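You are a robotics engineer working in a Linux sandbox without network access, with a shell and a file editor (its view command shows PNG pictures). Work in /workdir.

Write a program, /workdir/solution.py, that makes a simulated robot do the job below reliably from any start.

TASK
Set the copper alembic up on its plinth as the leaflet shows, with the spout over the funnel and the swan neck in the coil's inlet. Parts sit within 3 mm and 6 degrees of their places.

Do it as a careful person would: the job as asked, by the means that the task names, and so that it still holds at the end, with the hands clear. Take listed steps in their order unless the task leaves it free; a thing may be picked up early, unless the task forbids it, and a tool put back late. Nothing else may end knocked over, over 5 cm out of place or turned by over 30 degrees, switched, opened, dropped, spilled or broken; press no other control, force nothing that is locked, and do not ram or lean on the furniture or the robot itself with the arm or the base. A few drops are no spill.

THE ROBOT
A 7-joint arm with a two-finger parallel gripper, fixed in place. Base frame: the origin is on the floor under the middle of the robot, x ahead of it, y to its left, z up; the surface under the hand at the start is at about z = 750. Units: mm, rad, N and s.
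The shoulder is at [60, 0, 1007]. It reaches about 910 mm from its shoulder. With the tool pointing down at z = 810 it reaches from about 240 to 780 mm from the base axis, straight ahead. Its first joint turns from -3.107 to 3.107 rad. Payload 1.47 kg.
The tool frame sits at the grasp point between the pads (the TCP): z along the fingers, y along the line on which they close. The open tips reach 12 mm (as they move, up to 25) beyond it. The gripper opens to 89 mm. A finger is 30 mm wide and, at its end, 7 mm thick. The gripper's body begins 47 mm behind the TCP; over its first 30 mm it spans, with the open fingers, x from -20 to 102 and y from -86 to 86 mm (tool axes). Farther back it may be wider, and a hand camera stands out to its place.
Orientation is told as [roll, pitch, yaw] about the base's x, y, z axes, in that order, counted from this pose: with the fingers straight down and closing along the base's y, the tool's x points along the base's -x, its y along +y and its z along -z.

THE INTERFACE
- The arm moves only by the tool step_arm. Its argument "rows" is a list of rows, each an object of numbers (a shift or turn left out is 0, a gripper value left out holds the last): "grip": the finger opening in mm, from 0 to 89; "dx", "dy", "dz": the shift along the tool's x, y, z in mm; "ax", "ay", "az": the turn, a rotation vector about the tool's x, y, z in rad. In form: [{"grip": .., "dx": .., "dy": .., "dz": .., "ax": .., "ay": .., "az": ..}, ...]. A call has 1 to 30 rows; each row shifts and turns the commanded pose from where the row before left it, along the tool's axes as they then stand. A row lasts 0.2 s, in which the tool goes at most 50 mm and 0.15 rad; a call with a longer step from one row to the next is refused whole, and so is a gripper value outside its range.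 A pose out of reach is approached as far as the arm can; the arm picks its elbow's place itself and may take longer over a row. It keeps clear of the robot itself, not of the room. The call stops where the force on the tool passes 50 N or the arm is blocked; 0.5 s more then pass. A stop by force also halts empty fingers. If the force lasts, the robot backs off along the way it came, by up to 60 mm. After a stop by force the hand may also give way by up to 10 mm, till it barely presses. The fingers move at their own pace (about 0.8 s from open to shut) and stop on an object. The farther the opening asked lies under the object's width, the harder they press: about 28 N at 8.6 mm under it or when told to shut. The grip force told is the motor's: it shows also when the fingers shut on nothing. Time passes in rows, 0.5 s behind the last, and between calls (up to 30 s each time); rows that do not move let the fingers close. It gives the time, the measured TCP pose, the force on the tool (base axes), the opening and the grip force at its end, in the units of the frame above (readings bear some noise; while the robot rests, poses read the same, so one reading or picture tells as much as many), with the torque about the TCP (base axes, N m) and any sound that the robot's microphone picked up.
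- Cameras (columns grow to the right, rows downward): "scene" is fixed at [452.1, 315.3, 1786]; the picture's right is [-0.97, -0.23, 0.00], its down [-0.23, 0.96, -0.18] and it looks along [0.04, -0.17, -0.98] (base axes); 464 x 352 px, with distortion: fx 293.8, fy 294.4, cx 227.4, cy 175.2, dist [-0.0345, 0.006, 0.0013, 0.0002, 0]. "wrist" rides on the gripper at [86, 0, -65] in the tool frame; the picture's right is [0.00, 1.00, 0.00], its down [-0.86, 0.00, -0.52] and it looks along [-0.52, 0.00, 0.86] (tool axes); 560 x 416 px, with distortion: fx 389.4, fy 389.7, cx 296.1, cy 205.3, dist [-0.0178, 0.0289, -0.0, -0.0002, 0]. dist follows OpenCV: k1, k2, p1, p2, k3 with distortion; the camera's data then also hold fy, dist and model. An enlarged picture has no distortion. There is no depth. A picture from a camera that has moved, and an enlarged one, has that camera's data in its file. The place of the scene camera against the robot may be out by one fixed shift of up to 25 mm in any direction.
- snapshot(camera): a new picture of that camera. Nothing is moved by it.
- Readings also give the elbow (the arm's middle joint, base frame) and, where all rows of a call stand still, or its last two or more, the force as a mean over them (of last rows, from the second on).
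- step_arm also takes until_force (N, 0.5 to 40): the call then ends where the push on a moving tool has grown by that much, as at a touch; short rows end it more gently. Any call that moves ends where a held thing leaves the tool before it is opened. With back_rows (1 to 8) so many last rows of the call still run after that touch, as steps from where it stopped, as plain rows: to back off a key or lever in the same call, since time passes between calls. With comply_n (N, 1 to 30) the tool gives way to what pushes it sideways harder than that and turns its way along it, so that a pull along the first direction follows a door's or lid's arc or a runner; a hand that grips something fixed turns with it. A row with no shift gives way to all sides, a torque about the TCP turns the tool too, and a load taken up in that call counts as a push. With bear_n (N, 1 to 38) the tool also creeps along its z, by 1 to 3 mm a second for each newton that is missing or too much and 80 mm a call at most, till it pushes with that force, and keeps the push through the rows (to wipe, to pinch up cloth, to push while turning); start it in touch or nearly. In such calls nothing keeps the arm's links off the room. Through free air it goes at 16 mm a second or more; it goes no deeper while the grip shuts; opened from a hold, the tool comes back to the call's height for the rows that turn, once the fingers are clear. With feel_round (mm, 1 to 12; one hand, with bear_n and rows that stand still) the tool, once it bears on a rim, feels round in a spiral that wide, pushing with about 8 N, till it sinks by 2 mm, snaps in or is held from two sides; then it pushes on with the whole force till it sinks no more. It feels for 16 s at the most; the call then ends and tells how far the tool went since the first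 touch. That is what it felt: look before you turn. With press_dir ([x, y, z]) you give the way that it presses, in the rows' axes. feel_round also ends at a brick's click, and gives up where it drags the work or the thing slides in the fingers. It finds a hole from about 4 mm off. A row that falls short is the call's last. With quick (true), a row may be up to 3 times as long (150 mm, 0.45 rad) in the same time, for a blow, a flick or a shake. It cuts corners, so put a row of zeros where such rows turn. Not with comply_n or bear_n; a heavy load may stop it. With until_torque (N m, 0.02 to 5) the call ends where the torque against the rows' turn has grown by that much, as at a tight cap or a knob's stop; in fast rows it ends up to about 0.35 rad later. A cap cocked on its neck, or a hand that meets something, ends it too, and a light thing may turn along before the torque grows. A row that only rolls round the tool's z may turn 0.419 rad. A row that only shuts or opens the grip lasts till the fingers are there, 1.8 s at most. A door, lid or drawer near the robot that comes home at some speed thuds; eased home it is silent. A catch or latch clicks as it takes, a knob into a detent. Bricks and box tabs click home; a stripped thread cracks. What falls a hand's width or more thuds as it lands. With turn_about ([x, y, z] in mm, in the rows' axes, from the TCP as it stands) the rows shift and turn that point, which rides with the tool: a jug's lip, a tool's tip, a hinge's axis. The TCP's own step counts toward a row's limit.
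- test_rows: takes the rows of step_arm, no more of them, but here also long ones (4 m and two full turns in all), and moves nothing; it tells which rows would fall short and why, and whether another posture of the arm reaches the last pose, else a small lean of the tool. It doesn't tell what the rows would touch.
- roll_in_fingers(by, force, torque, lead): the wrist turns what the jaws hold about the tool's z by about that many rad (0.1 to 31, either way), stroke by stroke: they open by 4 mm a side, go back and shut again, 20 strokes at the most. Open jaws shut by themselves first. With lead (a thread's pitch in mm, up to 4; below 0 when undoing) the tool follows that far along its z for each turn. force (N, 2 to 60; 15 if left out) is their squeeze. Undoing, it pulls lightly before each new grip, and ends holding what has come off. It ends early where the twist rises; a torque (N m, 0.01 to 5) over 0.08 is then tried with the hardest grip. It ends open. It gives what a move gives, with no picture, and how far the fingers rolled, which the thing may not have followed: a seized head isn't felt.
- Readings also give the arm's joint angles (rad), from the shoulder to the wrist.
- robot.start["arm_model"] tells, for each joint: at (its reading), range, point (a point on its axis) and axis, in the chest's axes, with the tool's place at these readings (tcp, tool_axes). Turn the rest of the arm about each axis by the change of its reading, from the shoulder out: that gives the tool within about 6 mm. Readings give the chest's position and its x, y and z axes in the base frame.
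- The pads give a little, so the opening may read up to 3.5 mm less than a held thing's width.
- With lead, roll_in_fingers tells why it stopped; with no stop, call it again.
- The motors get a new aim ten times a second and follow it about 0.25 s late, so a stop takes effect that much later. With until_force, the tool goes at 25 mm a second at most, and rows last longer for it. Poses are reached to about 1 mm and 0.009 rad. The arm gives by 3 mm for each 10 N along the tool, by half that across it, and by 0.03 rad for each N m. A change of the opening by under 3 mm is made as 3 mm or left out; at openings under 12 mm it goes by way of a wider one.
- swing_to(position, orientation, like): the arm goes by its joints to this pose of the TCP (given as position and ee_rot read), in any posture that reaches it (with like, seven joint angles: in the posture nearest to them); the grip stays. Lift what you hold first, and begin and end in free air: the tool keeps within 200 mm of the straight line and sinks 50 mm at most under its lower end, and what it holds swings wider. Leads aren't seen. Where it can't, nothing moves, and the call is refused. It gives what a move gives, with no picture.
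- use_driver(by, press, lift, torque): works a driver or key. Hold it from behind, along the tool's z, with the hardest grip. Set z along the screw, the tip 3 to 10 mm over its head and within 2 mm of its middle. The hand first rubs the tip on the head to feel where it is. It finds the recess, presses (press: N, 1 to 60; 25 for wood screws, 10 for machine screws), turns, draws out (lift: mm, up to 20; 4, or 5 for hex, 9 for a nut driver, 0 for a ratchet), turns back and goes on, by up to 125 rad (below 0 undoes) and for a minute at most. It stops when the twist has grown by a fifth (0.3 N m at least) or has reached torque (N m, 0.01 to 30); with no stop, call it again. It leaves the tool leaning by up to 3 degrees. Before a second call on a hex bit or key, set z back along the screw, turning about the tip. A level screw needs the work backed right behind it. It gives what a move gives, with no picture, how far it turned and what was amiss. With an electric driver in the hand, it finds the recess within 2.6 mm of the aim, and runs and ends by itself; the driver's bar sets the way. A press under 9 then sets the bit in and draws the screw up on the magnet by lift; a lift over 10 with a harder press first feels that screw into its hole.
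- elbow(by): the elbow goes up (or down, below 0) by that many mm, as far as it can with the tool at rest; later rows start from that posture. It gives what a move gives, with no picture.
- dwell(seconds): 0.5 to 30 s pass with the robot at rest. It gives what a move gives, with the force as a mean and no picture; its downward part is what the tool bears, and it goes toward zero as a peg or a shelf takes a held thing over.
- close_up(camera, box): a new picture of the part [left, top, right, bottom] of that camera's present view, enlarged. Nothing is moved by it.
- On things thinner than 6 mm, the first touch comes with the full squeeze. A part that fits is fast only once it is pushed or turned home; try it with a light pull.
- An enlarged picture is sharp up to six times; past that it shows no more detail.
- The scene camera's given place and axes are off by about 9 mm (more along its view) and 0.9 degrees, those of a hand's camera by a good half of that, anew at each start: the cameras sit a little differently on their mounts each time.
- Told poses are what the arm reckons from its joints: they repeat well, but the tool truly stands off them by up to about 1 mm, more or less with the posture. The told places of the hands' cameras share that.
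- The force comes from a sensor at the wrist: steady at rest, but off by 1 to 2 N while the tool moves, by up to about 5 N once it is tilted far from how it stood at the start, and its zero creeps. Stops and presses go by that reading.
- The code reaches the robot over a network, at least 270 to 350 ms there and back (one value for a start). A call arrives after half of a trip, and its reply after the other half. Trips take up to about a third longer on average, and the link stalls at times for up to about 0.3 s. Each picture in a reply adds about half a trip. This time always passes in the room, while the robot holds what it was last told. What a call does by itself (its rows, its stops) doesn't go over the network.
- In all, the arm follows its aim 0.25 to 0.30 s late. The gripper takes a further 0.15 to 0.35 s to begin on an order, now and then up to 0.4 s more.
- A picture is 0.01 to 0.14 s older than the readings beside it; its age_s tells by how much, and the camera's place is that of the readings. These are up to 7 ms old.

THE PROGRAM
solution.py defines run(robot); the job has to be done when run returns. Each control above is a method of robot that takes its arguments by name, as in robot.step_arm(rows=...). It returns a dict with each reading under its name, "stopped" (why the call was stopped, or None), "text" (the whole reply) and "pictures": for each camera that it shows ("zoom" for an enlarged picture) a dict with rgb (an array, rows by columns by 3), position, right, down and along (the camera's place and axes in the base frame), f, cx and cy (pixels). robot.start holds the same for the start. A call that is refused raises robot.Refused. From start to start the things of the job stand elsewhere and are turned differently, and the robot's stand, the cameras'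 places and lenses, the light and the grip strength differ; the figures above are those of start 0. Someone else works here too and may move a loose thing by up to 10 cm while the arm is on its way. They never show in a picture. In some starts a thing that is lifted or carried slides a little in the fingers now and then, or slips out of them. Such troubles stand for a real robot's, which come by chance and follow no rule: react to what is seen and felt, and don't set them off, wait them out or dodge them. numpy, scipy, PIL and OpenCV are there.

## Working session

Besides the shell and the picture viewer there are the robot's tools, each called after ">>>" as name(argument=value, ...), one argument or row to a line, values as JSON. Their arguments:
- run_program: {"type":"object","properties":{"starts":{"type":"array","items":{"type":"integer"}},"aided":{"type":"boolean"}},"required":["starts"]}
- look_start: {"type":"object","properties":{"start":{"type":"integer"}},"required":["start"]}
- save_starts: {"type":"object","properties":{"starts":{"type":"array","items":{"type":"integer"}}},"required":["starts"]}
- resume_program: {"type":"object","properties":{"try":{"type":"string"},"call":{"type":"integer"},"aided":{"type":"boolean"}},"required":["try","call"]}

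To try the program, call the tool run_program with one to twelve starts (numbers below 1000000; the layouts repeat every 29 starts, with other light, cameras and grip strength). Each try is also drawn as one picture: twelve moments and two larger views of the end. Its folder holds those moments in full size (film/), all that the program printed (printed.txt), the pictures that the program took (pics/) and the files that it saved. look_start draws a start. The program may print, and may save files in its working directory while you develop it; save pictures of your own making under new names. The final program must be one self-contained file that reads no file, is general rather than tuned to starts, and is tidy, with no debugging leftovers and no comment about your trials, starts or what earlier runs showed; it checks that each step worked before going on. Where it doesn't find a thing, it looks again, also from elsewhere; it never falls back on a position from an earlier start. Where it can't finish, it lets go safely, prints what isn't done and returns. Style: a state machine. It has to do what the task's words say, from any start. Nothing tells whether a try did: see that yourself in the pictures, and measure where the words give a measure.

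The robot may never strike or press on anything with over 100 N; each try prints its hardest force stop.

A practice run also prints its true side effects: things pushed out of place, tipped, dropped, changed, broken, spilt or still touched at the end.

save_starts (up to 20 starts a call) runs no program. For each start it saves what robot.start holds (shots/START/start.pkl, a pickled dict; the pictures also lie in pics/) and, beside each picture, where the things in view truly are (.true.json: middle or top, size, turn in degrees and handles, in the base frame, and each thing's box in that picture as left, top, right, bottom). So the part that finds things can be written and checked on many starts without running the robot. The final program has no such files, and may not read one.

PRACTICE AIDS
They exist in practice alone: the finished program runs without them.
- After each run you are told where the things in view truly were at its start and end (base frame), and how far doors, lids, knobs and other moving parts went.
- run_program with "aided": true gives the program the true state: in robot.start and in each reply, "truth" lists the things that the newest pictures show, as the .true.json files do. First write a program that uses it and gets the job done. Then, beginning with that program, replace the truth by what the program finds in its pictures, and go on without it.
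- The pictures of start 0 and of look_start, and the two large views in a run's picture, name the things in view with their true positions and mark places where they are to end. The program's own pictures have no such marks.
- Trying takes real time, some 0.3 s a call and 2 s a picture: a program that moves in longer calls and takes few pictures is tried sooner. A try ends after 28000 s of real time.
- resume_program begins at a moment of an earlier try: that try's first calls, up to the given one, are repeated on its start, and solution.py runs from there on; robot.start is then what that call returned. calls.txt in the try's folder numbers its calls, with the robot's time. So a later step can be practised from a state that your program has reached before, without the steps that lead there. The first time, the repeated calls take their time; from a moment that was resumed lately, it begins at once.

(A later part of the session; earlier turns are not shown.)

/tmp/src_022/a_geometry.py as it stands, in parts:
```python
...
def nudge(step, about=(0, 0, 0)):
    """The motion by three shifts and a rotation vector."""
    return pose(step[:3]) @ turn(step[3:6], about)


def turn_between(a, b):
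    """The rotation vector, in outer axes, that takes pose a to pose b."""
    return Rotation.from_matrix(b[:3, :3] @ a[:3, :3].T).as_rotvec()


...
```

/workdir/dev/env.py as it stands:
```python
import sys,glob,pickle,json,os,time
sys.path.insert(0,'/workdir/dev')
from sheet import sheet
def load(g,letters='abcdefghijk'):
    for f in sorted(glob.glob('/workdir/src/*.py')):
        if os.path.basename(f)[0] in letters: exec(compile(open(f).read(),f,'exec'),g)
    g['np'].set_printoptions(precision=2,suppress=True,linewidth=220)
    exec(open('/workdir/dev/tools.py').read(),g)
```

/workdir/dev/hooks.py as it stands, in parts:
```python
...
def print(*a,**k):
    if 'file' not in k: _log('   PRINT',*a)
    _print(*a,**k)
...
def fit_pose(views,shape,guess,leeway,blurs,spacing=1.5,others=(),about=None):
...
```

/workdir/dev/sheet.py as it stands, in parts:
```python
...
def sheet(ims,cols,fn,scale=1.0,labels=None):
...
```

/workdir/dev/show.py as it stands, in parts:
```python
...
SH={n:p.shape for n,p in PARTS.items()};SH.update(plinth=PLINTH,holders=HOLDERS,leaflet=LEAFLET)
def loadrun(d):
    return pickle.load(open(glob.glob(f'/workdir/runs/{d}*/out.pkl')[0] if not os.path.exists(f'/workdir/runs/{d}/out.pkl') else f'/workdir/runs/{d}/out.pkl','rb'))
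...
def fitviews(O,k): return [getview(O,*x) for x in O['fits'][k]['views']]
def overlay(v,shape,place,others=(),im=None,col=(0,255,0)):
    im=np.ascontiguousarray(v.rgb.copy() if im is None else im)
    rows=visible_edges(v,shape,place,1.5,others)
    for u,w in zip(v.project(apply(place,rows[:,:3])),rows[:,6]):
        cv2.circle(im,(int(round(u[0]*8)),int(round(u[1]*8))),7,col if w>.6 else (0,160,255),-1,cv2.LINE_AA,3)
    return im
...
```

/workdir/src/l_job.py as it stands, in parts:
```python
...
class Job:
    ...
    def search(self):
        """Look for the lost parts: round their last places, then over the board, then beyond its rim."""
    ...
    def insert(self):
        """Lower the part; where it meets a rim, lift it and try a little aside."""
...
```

```bash
cd /workdir; cat /tmp/spot.txt | tail -n +9 | cut -c1-80; cat > /tmp/th.py <<'EOF'
import sys; sys.path.insert(0,'/workdir/dev')
from show import *
import re
for run in sys.argv[1:]:
    O=loadrun(run); txt=open(glob.glob(f'/workdir/runs/{run}*/log.txt')[0]).read().splitlines()
    g=None;c=0
    for i,l in enumerate(txt):
        if 'GRASP thermo' in l: g=None; print('--',run)
        m=re.search(r'fit(\d+) look_at_load    thermo',l)
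        if not m: continue
        c+=1
        if c>10: break
        k=int(m.group(1));F=O['fits'][k];v=fitviews(O,k)
        if g is None: g=F['guess'];g0=g
        tr=[re.search(r'tilt mine (\S+) true (\S+)',x) for x in txt[i:i+8] if 'LOADERR' in x and x.split()[1]==l.split()[1]]
        lw=np.maximum(F['leeway'],(0,0,0,.04,0,.04));oth=[(SH[s],p) for s,p in F['others'] if s in SH]
        g1,fit=fit_pose(v,SH['thermometer'],g,lw,F['blurs'],1.5,oth,F['about'])
        alt=[fit_pose(v,SH['thermometer'],nudge((0,0,0,r,0,0),F['about'])@g,lw,(1.2,.6,.35),1.5,oth,F['about']) for r in (-.25,-.13,.13,.25)]
        g=g1
        print(k,'old %.2f new %.2f'%(F['support'],fit.support),np.degrees(turn_between(g0,g)).round(1),'alt',[(round(float(f.support),2),round(float(np.degrees(turn_between(g0,p))[0]))) for p,f in alt],'true',tr and tr[0].group(2))
    if run.endswith('227'):
        sheet([overlay(fitviews(O,k)[0],SH['thermometer'],O['fits'][k]['place'])[150:400,180:420] for k in (231,232,239)]+[fitviews(O,k)[0].rgb[150:400,180:420] for k in (231,232,239)],3,'view/a.png',2,list('abcdef'))
EOF
python /tmp/th.py 024_start227 024_start231 024_start219 024_start207 | cut -c1-170
```

```text
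024_start206 0.36/0.67 13mm | 0.36/0.66 13mm
023_start230 0.29/0.69 9mm | 0.29/0.68 9mm
023_start214 0.36/0.64 7mm | 0.36/0.64 7mm
023_start213 0.35/0.66 6mm | 0.35/0.66 6mm
023_start210 0.34/0.72 8mm | 0.34/0.72 8mm
023_start208 0.36/0.57 10mm | 0.36/0.56 10mm
022_start228 0.35/0.73 4mm | 0.35/0.73 4mm
022_start222 0.35/0.71 1mm | 0.35/0.71 1mm
022_start221 0.36/0.72 2mm | 0.36/0.72 2mm
020_start212 0.36/0.71 9mm | 0.36/0.71 9mm
020_start211 0.36/0.73 4mm | 0.36/0.73 4mm
020_start203 0.35/0.76 6mm | 0.35/0.76 6mm
-- 024_start227
216 old 0.85 new 0.85 [ 0.1 -0.3 -0.8] alt [(0.38, -12), (0.73, -3), (0.74, 3), (0.38, 12)] true []
217 old 0.67 new 0.67 [-0.1  0.1 -0.9] alt [(0.26, -13), (0.57, -3), (0.58, 3), (0.26, 12)] true []
223 old 0.58 new 0.60 [-0.4 -0.  -1.2] alt [(0.25, -13), (0.49, -4), (0.51, 3), (0.25, 12)] true []
225 old 0.53 new 0.53 [-0.3 -0.5 -1.2] alt [(0.27, -13), (0.45, -4), (0.45, 4), (0.3, 13)] true []
-- 024_start227
231 old 0.60 new 0.63 [1.3 0.  0.4] alt [(0.53, -14), (0.55, -8), (0.54, 7), (0.53, 13)] true []
232 old 0.49 new 0.49 [0.6 0.3 0.2] alt [(0.44, -12), (0.46, -6), (0.59, 9), (0.46, 14)] true 8
239 old 0.50 new 0.49 [0.1 0.3 0.1] alt [(0.42, -13), (0.45, -6), (0.57, 9), (0.46, 13)] true 8
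242 old 0.49 new 0.48 [-0.6  0.4 -0. ] alt [(0.43, -13), (0.46, -8), (0.55, 8), (0.49, 13)] true 8
243 old 0.51 new 0.50 [-0.6  0.4 -0. ] alt [(0.45, -14), (0.45, -8), (0.57, 9), (0.46, 12)] true 9
246 old 0.50 new 0.49 [-0.4  0.6  0.1] alt [(0.46, -12), (0.48, -10), (0.53, 8), (0.47, 13)] true 9
-- 024_start231
-- 024_start231
232 old 0.64 new 0.62 [-0.8 -0.3 -0.2] alt [(0.44, -10), (0.57, -4), (0.51, 3), (0.28, 11)] true []
233 old 0.69 new 0.71 [-0.6 -0.4  0.7] alt [(0.36, -11), (0.63, -4), (0.66, 2), (0.34, 10)] true []
234 old 0.54 new 0.55 [-0.4 -0.4  1.1] alt [(0.19, -13), (0.5, -3), (0.48, 2), (0.2, 11)] true []
239 old 0.55 new 0.57 [-0.6 -0.5  1.1] alt [(0.25, -12), (0.51, -3), (0.49, 2), (0.21, 11)] true []
-- 024_start231
245 old 0.69 new 0.71 [ 0.4 -0.3 -0.8] alt [(0.34, -13), (0.63, -3), (0.66, 4), (0.36, 13)] true []
246 old 0.66 new 0.65 [ 0.  -0.2 -1.1] alt [(0.3, -13), (0.55, -3), (0.55, 4), (0.3, 14)] true []
248 old 0.62 new 0.63 [ 0.1 -0.2 -1.1] alt [(0.29, -12), (0.55, -3), (0.56, 4), (0.29, 13)] true []
250 old 0.64 new 0.64 [ 0.  -0.2 -1.1] alt [(0.31, -13), (0.57, -4), (0.57, 4), (0.33, 13)] true []
-- 024_start231
256 old 0.60 new 0.60 [ 0.2 -1.  -0.2] alt [(0.47, -14), (0.48, -7), (0.45, 8), (0.46, 14)] true []
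257 old 0.67 new 0.66 [ 0.2 -1.1 -0.4] alt [(0.48, -14), (0.49, -7), (0.52, 8), (0.51, 14)] true []
-- 024_start219
185 old 0.61 new 0.61 [-0.5 -1.1  0.5] alt [(0.34, -12), (0.55, -5), (0.53, 4), (0.29, 13)] true []
186 old 0.67 new 0.66 [-0.7 -0.1  0.4] alt [(0.25, -13), (0.58, -4), (0.57, 3), (0.29, 11)] true []
188 old 0.63 new 0.62 [-0.9 -0.2  0.2] alt [(0.24, -13), (0.49, -4), (0.53, 3), (0.3, 11)] true []
190 old 0.59 new 0.58 [-0.9 -0.2  0.1] alt [(0.21, -14), (0.46, -4), (0.52, 3), (0.28, 12)] true []
191 old 0.61 new 0.60 [-0.9 -0.2  0.1] alt [(0.23, -13), (0.49, -5), (0.53, 3), (0.28, 11)] true []
193 old 0.62 new 0.60 [-0.7 -0.3  0.2] alt [(0.23, -13), (0.49, -4), (0.54, 2), (0.28, 11)] true []
194 old 0.64 new 0.64 [-0.6 -0.3  0.4] alt [(0.24, -13), (0.53, -4), (0.54, 3), (0.31, 11)] true []
196 old 0.62 new 0.59 [-0.7 -0.3  0.2] alt [(0.22, -13), (0.48, -4), (0.39, 5), (0.26, 11)] true []
197 old 0.63 new 0.62 [-0.9 -0.3 -0.1] alt [(0.21, -14), (0.51, -4), (0.54, 3), (0.27, 11)] true []
199 old 0.66 new 0.66 [-1.  -0.3 -0.1] alt [(0.28, -14), (0.53, -5), (0.49, 5), (0.33, 12)] true []
-- 024_start219
-- 024_start207
215 old 0.49 new 0.48 [ 0.2  0.7 -0.5] alt [(0.2, -13), (0.42, -3), (0.38, 3), (0.17, 13)] true []
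220 old 0.61 new 0.61 [ 0.2  0.9 -0.4] alt [(0.23, -13), (0.5, -3), (0.53, 2), (0.28, 13)] true []
222 old 0.64 new 0.63 [ 0.1  0.9 -0.5] alt [(0.23, -13), (0.53, -3), (0.54, 3), (0.29, 13)] true []
224 old 0.66 new 0.66 [ 0.   0.9 -0.5] alt [(0.25, -13), (0.56, -3), (0.58, 3), (0.31, 13)] true []
-- 024_start207
230 old 0.62 new 0.62 [-0.1 -0.5 -0.1] alt [(0.57, -13), (0.58, -7), (0.56, 7), (0.57, 14)] true []
231 old 0.64 new 0.64 [-0.4 -0.5  0.1] alt [(0.53, -13), (0.56, -7), (0.56, 7), (0.54, 13)] true []
234 old 0.64 new 0.64 [-0.4 -0.5  0.1] alt [(0.52, -14), (0.57, -7), (0.56, 8), (0.54, 14)] true []
237 old 0.67 new 0.66 [-0.5 -0.4  0.1] alt [(0.58, -14), (0.64, -7), (0.61, 6), (0.58, 13)] true []
```

View /workdir/view/a.png

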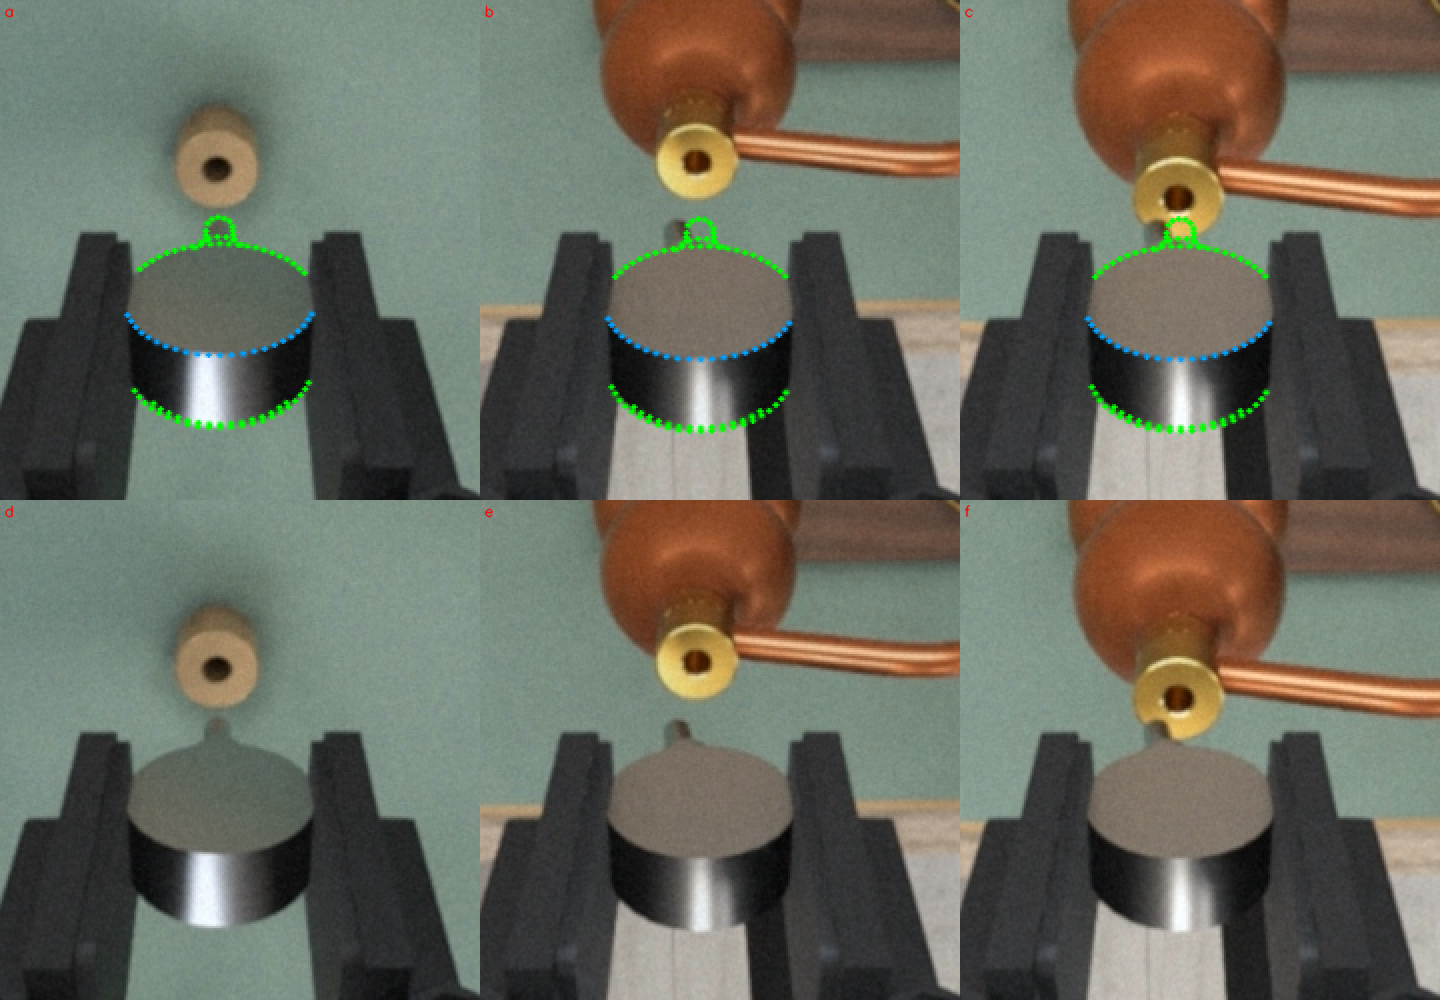

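```bash
cd /workdir; ls; wc -l src/*
```

```text
dev
pics
runs
shots
solution.py
src
start0
view
    94 src/a_geometry.py
   210 src/b_solids.py
   158 src/c_kit.py
   222 src/d_fitting.py
   108 src/e_robot.py
   152 src/f_space.py
   112 src/g_arm.py
    50 src/h_board.py
   252 src/i_survey.py
   177 src/j_planning.py
   159 src/k_scene.py
   481 src/l_job.py
  2175 total
```

```bash
cd /workdir; cat src/l_job.py
```

```text
# -------------------------------------------------------------------- the job

BACK = shift(0, 0, -BACK_OFF)
MAX_ATTEMPTS = 20
PLAIN, SURE, ABSENT = 0.58, 0.52, 0.27
BOARD_SPOTS = (-300, -160), (-100, -160), (100, -160), (300, -160), (300, 80), (100, 80), (-100, 80), (-300, 80)
RIM_SPOTS = (-380, 220), (-130, 250), (420, 60), (420, -220), (150, -270), (-150, -270), (-400, -60)
PROBES = [0 * X, *(1.4 * heading(angle) for angle in np.arange(6) * np.pi / 3),
          *(2.7 * heading(angle) for angle in np.arange(10) * np.pi / 5)]


def least_support(part):
    """The share of a part's edges that close pictures show at the least where it truly is."""
    return 0.32 if part.faint else 0.4


class Job:
    """The state machine: each state is a method that returns the next state."""

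    def __init__(self, robot):
        self.robot, self.arm, self.scene, self.mat = robot, Arm(robot), None, None
        self.part = self.transfer = self.grasped = None
        self.awkward, self.early, self.lost, self.doubtful = {}, False, {}, set()
        self.attempts, self.clearness, self.shaken = Counter(), 0.0, False

    def run(self):
        state = self.find_plinth
        while state:
            try:
                state = state()
            except (Setback, self.robot.Refused) as trouble:
                print(f"{state.__name__}: {trouble}")
                state = self.after_setback(state)

    def after_setback(self, state):
        if state == self.give_up:
            return self.report
        if self.attempt("setbacks", 3 * MAX_ATTEMPTS):
            return self.recover if self.mat is not None else self.find_plinth
        return self.give_up

    def attempt(self, what, limit):
        """Count an attempt; tell whether it is within its limit."""
        self.attempts[what] += 1
        return self.attempts[what] <= limit

    # Moving

    def travel(self, tool, load=None):
        arm = self.arm
        gap = self.transfer.width if load else arm.opening
        legs = self.scene.space(self.part if load else None).route(arm.aim, tool, gap, load)
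        if not legs:
            raise NoWay("no free way")
        if load:
            return arm.follow(legs)
        for leg in legs:
            try:
                arm.swing(leg[-1])
            except self.robot.Refused:
                arm.follow([leg])

    def withdraw(self):
        """Draw the empty hand back from whatever it is at, and up over the loose parts."""
        arm, space = self.arm, self.scene.space()
        for tool in (arm.aim @ BACK, raised(arm.aim @ BACK, max(0, TABLE_HEIGHT + 110 - arm.aim[2, 3]))):
            if space.room(tool, arm.opening) > min(8, space.room(arm.aim, arm.opening)):
                arm.feel(tool, 10, 5)

    # Looking

    def visit(self, target, tools):
        """A list with a picture of a point from the first free one of some tool poses; empty if there is none."""
        space = self.scene.space()

        def free(tool):
            eye = (tool @ CAMERA)[:3, 3]
            return space.room(tool, OPEN) > TRAVEL_ROOM and space.line_room(eye, target + 100 * unit(eye - target)) > 20

        for tool in itertools.islice(filter(free, tools), 3):
            with suppress(NoWay):
                self.travel(tool)
                self.arm.grip(OPEN)
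                return [self.arm.look()]
        return []

    def views_of(self, targets, distance, angles=((0.54, 0.0),)):
        return [view for target in targets for lean, roll in angles
                for view in self.visit(target, vantages(target, distance, lean, roll))]

    def board_views(self, spots):
        return self.views_of([apply(self.scene.board, (*spot, MAT_Z)) for spot in spots], 430)

    def sightings(self, views, parts, strictness=1.0):
        """Look for some parts among all that is known of the others."""
        scene, survey = self.scene, Survey(views, self.scene.board, self.mat)
        survey.explain(*scene.things()[0], 8)
        survey.explain(RINGS, scene.plinth, 1)
        survey.explain(HOLDERS, scene.board, 0)
        for name in scene.places.keys() - {part.name for part in parts}:
            survey.explain(PARTS[name].shape, scene.places[name])
        return survey.find(parts, strictness)

    def perched(self, part):
        """A list with a sighting of a part that has come down on its seat, true or askew; empty if there is none."""
        def slid(guess):
            scores = sum(edginess(view, part.shape, guess, slides) for view in views)
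            return np.max(scores), pose(slides[np.argmax(scores)]) @ guess

        seat, slides = self.scene.seat(part), ground_grid(np.eye(4), (-24, -24), (24.1, 24.1), 1.5, 0).reshape(-1, 3)
        views = self.views_of([apply(seat, part.shape.middle)], 240, ((0.7, -0.8), (0.7, 0.8)))
        guesses = [raised(turn(tilt * heading(angle), seat[:3, 3]) @ seat, height) @ spun
                   for tilt, height in ((0, 0), (0, part.sink), (0.2, min(part.sink, 12)), (0.2, part.sink), (0.5, part.sink + 8))
                   for angle in np.arange(6 if tilt else 1) * np.pi / 3
                   for spun in spins(6 if part.folds == 1 and not part.flat else 1)]
        guesses = [seat, *(guess for _, guess in sorted(map(slid, guesses), key=lambda found: -found[0])[:10])]
        place, fit = max((self.refit(views, part, guess, (3, 3, 3, 0.12, 0.12, 0.3), (3, 1.8, 1)) for guess in guesses),
                         key=lambda found: found[1].support)
        return [Sighting(part, place, fit.support)] if fit.support > SURE else []

    def note(self, sightings):
        for seen in sightings:
            self.scene.places[seen.part.name] = seen.place
            self.lost.pop(seen.part.name, None)
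            if seen.doubtful:
                self.doubtful.add(seen.part.name)

    def lose(self, part):
        self.lost[part.name] = self.scene.places.pop(part.name)[:3, 3]
        print(f"The {part.name} is not where it was.")

    def refit(self, views, part, guess, leeway, blurs):
        return fit_pose(views, part.shape, guess, leeway, blurs, others=self.scene.things(part)[1:])

    def locate(self, views, part, guess):
        """A part's exact pose from close pictures, and how well they support it."""
        starts = guess @ spins(18)[:3 if part.name == "stove ring" else 1]
        place, fit = max((self.refit(views, part, start, (3, 3, 2, 0.08, 0.08, 0.1), (3, 1.8, 1, 0.6)) for start in starts),
                         key=lambda found: found[1].support)
        if part.name == "coil" and fit.support > ABSENT:
            view = self.square_on(views, place @ shift(0, 0, 46), 0.985)
            place, fit = self.refit(views, part, fit_spoke(view, place), (1, 1, 1, 0.03, 0.03, 0.01), (1.5, 0.6))
            place = fit_spoke(view, place)
        if part.name == "bucket" and fit.support > ABSENT:
            place, fit = self.refit(views, part, fit_spout(views, place), (1, 1, 1, 0.03, 0.03, 0.03), (1.5, 0.6))
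        return place, fit.support

    def square_on(self, views, frame, cosine):
        """The picture that looks best along a frame's z axis; a new one is added if none does so well enough."""
        def squareness(camera):
            return abs(facing(frame, camera[:3, 3]))

        if max(squareness(view.pose) for view in views) < cosine:
            tools = np.concatenate([vantages(frame[:3, 3], 190, lean, roll)
                                    for lean in (0.2, 1.0) for roll in (-2.4, -1.2, 0, 1.2, 2.4)])
            tools = sorted(tools, key=lambda tool: -min(np.sqrt(cosine), squareness(tool @ CAMERA)))
            views += self.visit(frame[:3, 3], tools)
        return max(views, key=lambda view: squareness(view.pose))

    def faced(self, views, part, place):
        """The thermometer's pose with its face on the side that has the ticks."""
        view = self.square_on(views, place @ DIAL, 0.6)
        fits = [self.refit(views, part, turned, (1, 1, 1, 0.04, 0.04, 0.06), (1.5, 0.8, 0.5))[0] for turned in place @ spins(2)]
        ticks = max(tick_contrast(view, fitted @ DIAL) for fitted in fits) > 0.003
        return max(fits, key=lambda fitted: facing(fitted @ DIAL, view.pose[:3, 3]) * (1 if ticks else -1))

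    def check_others(self, views, part):
        """Make sure that the loose parts in the pictures are still where they were."""
        scene = self.scene
        for other in scene.to_do():
            if other is not part and other.name in scene.places:
                middle = apply(scene.places[other.name], other.shape.middle)
                showing = [view for view in views if view.covers(view.project(middle), 15)
                           and not view.screened(middle[None], scene.things(other)[3:])[0]]
                if showing:
                    fit = self.refit(showing, other, scene.places[other.name], (2, 2, 1, 0.05, 0.05, 0.05), (2, 1))[1]
                    if fit.count > 60 and fit.support < ABSENT and self.attempt(("missed", other.name), 2):
                        self.lose(other)

    def look_at_load(self, leeway, search=True):
        """Take a picture and find in it how the part sits in the fingers."""
        arm, shape = self.arm, self.part.shape
        if not self.holding():
            raise Setback(f"the {self.part.name} has left the fingers")
        view = arm.look()
        riding = copy.copy(view)
        riding.pose = CAMERA @ arm.mount
        others = [(other, inverse(arm.aim) @ place) for other, place in self.scene.things(self.part)[1:]]

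        def fitted(guess, leeway, blurs, spacing=1.5):
            leeway = np.maximum(leeway, np.multiply((0, 0, 0, 0.03, 3 * leeway[4], 0.03), self.part.swings))
            return fit_pose([riding], shape, guess, leeway, blurs, spacing, others, about=(fingertip(arm.gap) - 9) * Z)

        def best(found, count):
            found = [(place, other) for place, other in found if other.count > 0.5 * fit.count]
            return sorted(found, key=lambda pair: -pair[1].support)[:count]

        self.grasped, fit = fitted(self.grasped, leeway, (2.5, 1.2, 0.6, 0.35))
        if search and fit.support < 0.87 * self.clearness:
            slid = best((fitted(nudge((x, 0, z, 0, tilt, 0)) @ self.grasped, (5, 0.7, 5, 0.03, 0.15, 0.03), (2.5, 1.2), 3.0)
                         for x, z, tilt in itertools.product((-7, 0, 7), (-7, 0, 7, 14), (-0.25, 0, 0.25))), 4)
            for place, better in best((fitted(place, (1.5, 0.7, 1.5, 0.02, 0.04, 0.02), (1.2, 0.6, 0.35)) for place, _ in slid), 1):
                if better.support > 1.27 * fit.support:
                    self.grasped, fit = place, better
        if search:
            self.clearness = fit.support
            if fit.support < ABSENT:
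                raise Setback(f"the {self.part.name} cannot be made out in the fingers")
        view.screens.append((shape, inverse(riding.pose) @ self.grasped))
        return view

    def holding(self):
        return self.grasped is not None and self.arm.laden and self.arm.gap > max(3, self.transfer.width - 12)

    def has_slid(self):
        slide = self.grasped @ self.transfer.hold
        return np.linalg.norm(slide[:3, 3]) > 4 or np.linalg.norm(turn_between(np.eye(4), slide)) > 0.07

    def apparent_target(self, views):
        """The transfer's target, moved to where the pictures show what is to bear the part."""
        scene, part, target = self.scene, self.part, self.transfer.target
        if not self.transfer.goal.sink:
            return target
        if not scene.near_seat(part, target):
            return fit_group(views, [(HOLDERS, scene.board)], target[:3, 3], scene.things(part)[3:])[0] @ target
        scene.register(views, part)
        for bearer in map(PARTS.get, part.bearers):
            scene.places[bearer.name], _ = self.refit(views, bearer, scene.places[bearer.name],
                                                      (0.4, 0.4, 0.15, 0.003, 0.003, 0.003), (0.8, 0.4))
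        return scene.borne(part) @ nearest_alike(part, scene.seat(part), target)

    # States

    def find_plinth(self):
        arm = self.arm
        if not self.attempt("plinth", 3):
            return self.give_up
        arm.glide(raised(arm.aim, 1220 - arm.aim[2, 3]), stride=45)
        for spot in ((560, 80), (520, -220), (420, 380), (380, 0)):
            arm.swing(vantages(np.array([*spot, TABLE_HEIGHT]), 600, 0.54, 0)[0])
            plinth = spot_plinth(arm.look())
            if plinth is not None:
                plinth = pose(plinth[:3, 3]) @ turn(np.arctan2(plinth[1, 0], plinth[0, 0]) * Z)
                self.scene = Scene(plinth, plinth)
                return self.survey
        raise Setback("the plinth is not to be seen")

    def survey(self):
        scene, arm = self.scene, self.arm
        close = self.views_of([scene.plinth[:3, 3]], 270,
                              ((0.3, -2.2), (0.6, -1.2), (1.2, 0), (0, 0), (0.6, 1.2), (0.3, 2.2)))
        wide = self.board_views(BOARD_SPOTS)
        mount, board, plinth, fit = calibrate(close + wide, scene.plinth)
        if fit.support < 0.4:
            raise Setback("the board does not look as it should")
        arm.mount, scene.board, scene.plinth = mount, board, plinth
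        for view in wide:
            view.pose = view.told @ mount
        self.mat = mat_tint(wide, board)
        scene.leaflet = Survey(wide, board, self.mat).leaflet()
        self.lost = dict.fromkeys(PARTS)
        self.note(self.sightings(wide, scene.to_do()))
        for part in scene.to_do():
            if part.name in scene.places:
                transfer = scene.when_due(part).plan(part)
                if transfer is None or transfer.cost > EASY_COST:
                    self.awkward[part.name] = transfer.cost if transfer else np.inf
        return self.choose

    def search(self):
        """Look for the lost parts: round their last places, then over the board, then beyond its rim."""
        scene, strictness = self.scene, max(0.7, 1 - 0.12 * self.attempts["searched", self.part.name])
        for name, last in list(self.lost.items()):
            if last is not None and scene.space().over_plinth(last):
                self.note(self.perched(PARTS[name]))
            if last is not None and name in self.lost:
                spots = [(last[0] + x, last[1] + y, TABLE_HEIGHT) for x, y in ((-60, -60), (60, -60), (60, 60), (-60, 60))]
                self.note(self.sightings(self.views_of(np.array(spots), 340), [PARTS[name]], strictness))
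        views = []
        for spots in (BOARD_SPOTS, RIM_SPOTS):
            if self.lost:
                views += self.board_views(spots)
                self.note(self.sightings(views, scene.to_do(), strictness))
        self.attempts.update(("searched", name) for name in self.lost)
        self.lost.clear()
        return self.choose

    def choose(self):
        to_do = self.scene.to_do()
        if not to_do:
            return self.review
        self.part, self.early = to_do[0], False
        if self.part.name not in self.scene.places:
            if self.attempts["searched", self.part.name] > 3:
                return self.give_up
            self.lost.setdefault(self.part.name)
        if self.lost:
            return self.search
        if self.shaken:
            return self.review
        for part in to_do[1:]:
            transfer = part.name in self.awkward and part.name in self.scene.places and self.scene.plan_ahead(part)
            if transfer and transfer.cost < self.awkward[part.name] - 1:
                self.part, self.early = part, True
                break
        return self.inspect

    def inspect(self):
        scene, part = self.scene, self.part
        if not self.attempt(part.name, MAX_ATTEMPTS):
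            return self.give_up
        views = self.views_of([apply(scene.places[part.name], part.shape.middle)], 200, ((0.2, -1.0), (0.2, 1.0)))
        if not views:
            raise Setback(f"there is no view of the {part.name}")
        on_seat = scene.near_seat(part, scene.places[part.name])
        if on_seat:
            scene.register(views, part)
        guess = scene.places[part.name]
        place, support = self.locate(views, part, guess)
        if not on_seat and (support < SURE or part.name in self.doubtful):
            self.doubtful.discard(part.name)
            for seen in self.sightings(views, [part], 0.8):
                place, support = max((place, support), self.locate(views, part, seen.place), key=lambda found: found[1])
        if support < least_support(part):
            self.lose(part)
            return self.choose
        scene.places[part.name] = place
        self.check_others(views, part)
        if self.lost or np.linalg.norm(apply(place, part.shape.middle) - apply(guess, part.shape.middle)) > 30:
            return self.choose
        if part.name == "thermometer":
            scene.places[part.name] = self.faced(views, part, place)
        if scene.seated(part):
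            return self.choose
        self.transfer = scene.plan_ahead(part) if self.early else scene.plan(part)
        return self.grasp if self.transfer else self.make_room

    def make_room(self):
        """Where a part cannot be reached, have what is in the way put aside, and look at the part anew."""
        part = self.part
        print(f"The {part.name} cannot be reached as it lies.")
        self.doubtful.add(part.name)
        self.awkward.pop(part.name, None)
        blocker = not self.early and self.scene.blocker(part)
        if blocker:
            self.awkward[blocker.name] = np.inf
        return self.choose if self.early or self.attempt(("reached", part.name), 3) else self.give_up

    def grasp(self):
        arm, part, transfer = self.arm, self.part, self.transfer
        arm.grip(transfer.width + SLACK)
        self.travel(transfer.source @ transfer.hold @ BACK)
        views = [arm.look()]
        place, fit = self.refit(views, part, transfer.source, (1, 1, 0.5, 0.01, 0.01, 0.015), (2, 1, 0.5))
        self.check_others(views, part)
        if fit.support < least_support(part) - 0.05 or self.lost:
            raise Setback(f"things have changed round the {part.name}")
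        tool = place @ transfer.hold
        touched = arm.feel(tool @ shift(0, 0, -30), 7, 5) or arm.feel(tool, 7, 4)
        if touched and np.linalg.norm((arm.aim - tool)[:3, 3]) > 2:
            raise Setback(f"the hand met something at the {part.name}")
        arm.grip(0)
        if not -4.5 < arm.gap - transfer.width < 2:
            raise Setback(f"the {part.name} is not in the fingers")
        self.grasped, self.clearness = inverse(tool_of(arm.reading)) @ place, fit.support
        self.awkward.pop(part.name, None)
        arm.follow([self.scene.space(part).lift(tool, transfer.width, (part.shape, self.grasped), transfer.lift)], 18)
        self.look_at_load((1.0, 0.7, 1.0, 0.02, 0.03, 0.02))
        return self.carry

    def carry(self):
        if self.has_slid():
            self.reroute(elsewhere=False)
        hover = raised(self.transfer.target, self.transfer.goal.rise + LIFT)
        self.travel(hover @ inverse(self.grasped), (self.part.shape, self.grasped))
        return self.insert

    def reroute(self, elsewhere):
        transfer = self.scene.landing(self.part, self.transfer, inverse(self.grasped), elsewhere)
        if transfer is None:
            raise Setback(f"there is nowhere to put the {self.part.name}")
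        self.transfer = transfer

    def insert(self):
        """Lower the part; where it meets a rim, lift it and try a little aside."""
        arm, part, goal = self.arm, self.part, self.transfer.goal
        views = [self.look_at_load((0.8, 0.4, 0.8, 0.01, 0.025, 0.01))]
        if self.has_slid():
            return self.carry
        target = self.apparent_target(views)
        arm.glide(*(raised(target, height) @ inverse(self.grasped) for height in (goal.rise + 12, goal.sink + 8)), stride=10)
        for aside in PROBES if goal.sink else PROBES[:1]:
            views = [views[0], self.look_at_load((0.4, 0.3, 0.4, 0.005, 0.01, 0.005))]
            if self.has_slid():
                arm.glide(raised(arm.aim, goal.rise + LIFT - goal.sink - 8))
                return self.carry
            target = self.apparent_target(views)
            tool = pose(aside) @ target @ inverse(self.grasped)
            arm.glide(raised(tool, goal.sink + 3))
            arm.trim(raised(tool, goal.sink + 3))
            if arm.creep(raised(tool, -3), 3) and 2 < (arm.aim - tool)[2, 3] < goal.sink - 3:
                arm.creep(raised(tool, -2), 6)
            self.look_at_load((0.4, 0.3, 0.4, 0.005, 0.01, 0.005), search=False)
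            place = arm.aim @ self.grasped
            short, tilt = (place - target)[2, 3], angle_between(place[:3, 2], target[:3, 2])
            if short < min(6, goal.sink / 2) and tilt < 0.07 or not goal.sink and short < 8:
                settling = goal.final.places[0] @ inverse(goal.places[0])
                self.scene.places[part.name] = pose(target[:3, 3], place[:3, :3]) if goal.sink else settling @ place
                return self.release
            arm.glide(raised(arm.aim, goal.sink + 8 - short), stride=5)
        arm.glide(raised(arm.aim, goal.rise + LIFT - goal.sink - 8))
        raise Setback(f"the {part.name} does not go home")

    def release(self):
        self.arm.grip(self.transfer.width + SLACK)
        self.grasped = None
        self.arm.glide(self.arm.aim @ BACK, stride=8)
        return self.check

    def check(self):
        """See where the part has come to rest; on its seat it is inspected too, unless one picture makes all plain."""
        scene, part, views = self.scene, self.part, [self.arm.look()]
        if scene.near_seat(part, scene.places[part.name]):
            scene.register(views, part)
        scene.places[part.name], fit = self.refit(views, part, scene.places[part.name],
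                                                  (0.7, 0.7, 0.3, 0.005, 0.005, 0.02), (1.5, 0.8, 0.4))
        self.early = False
        return self.inspect if scene.seated(part) and (part.folds == 1 or fit.support < PLAIN) else self.choose

    def recover(self):
        """Put down what is still held, or else free the hand; then take the part up afresh."""
        arm, scene = self.arm, self.scene
        if self.holding():
            self.clearness = 1.0
            self.look_at_load((1.5, 0.7, 1.5, 0.02, 0.04, 0.02))
            self.reroute(elsewhere=not self.attempt(("held", self.part.name), 1))
            return self.carry
        if self.grasped is not None:
            scene.places[self.part.name], self.grasped = arm.aim @ self.grasped, None
            self.shaken = scene.space().over_plinth(scene.places[self.part.name][:3, 3])
            self.doubtful.add(self.part.name)
            self.lose(self.part)
        if arm.opening == 0 and arm.gap > 3:
            arm.grip(min(OPEN, round(arm.gap) + SLACK))
        self.withdraw()
        return self.choose

    def review(self):
        """Look the still over from the front, to see that what was seated still is."""
        scene, self.shaken = self.scene, False
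        views = self.views_of([apply(scene.plinth, (x, 0, z)) for x, z in ((-70, 170), (60, 110))], 290, ((1.5, 0),))
        bearing = set()
        for part in filter(scene.seated, reversed(PARTS.values())):
            fit = self.refit(views, part, scene.places[part.name], (1, 1, 0.5, 0.01, 0.01, 0.02), (2, 1, 0.6))[1]
            if part.name in bearing or fit.count > 100 and fit.support > ABSENT:
                bearing.update(part.bearers)
            elif fit.count > 100 and self.attempt(("missed", part.name), 2):
                self.lose(part)
        return self.choose if scene.to_do() else self.report

    def give_up(self):
        """Let go of what is held, on something that bears it, and draw back."""
        arm = self.arm
        if self.holding():
            with suppress(Setback, self.robot.Refused):
                self.reroute(elsewhere=True)
                self.carry()
            arm.feel(raised(arm.aim, TABLE_HEIGHT - arm.aim[2, 3]), 3, 3)
        self.grasped = None
        if arm.opening == 0:
            arm.grip(min(OPEN, round(arm.gap) + SLACK))
            self.withdraw()
        return self.report

    def report(self):
        to_do = self.scene.to_do() if self.scene else PARTS.values()
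        print("Not done: " + ", ".join(part.name for part in to_do) if to_do else "The alembic is set up.")


def run(robot):
    Job(robot).run()
```

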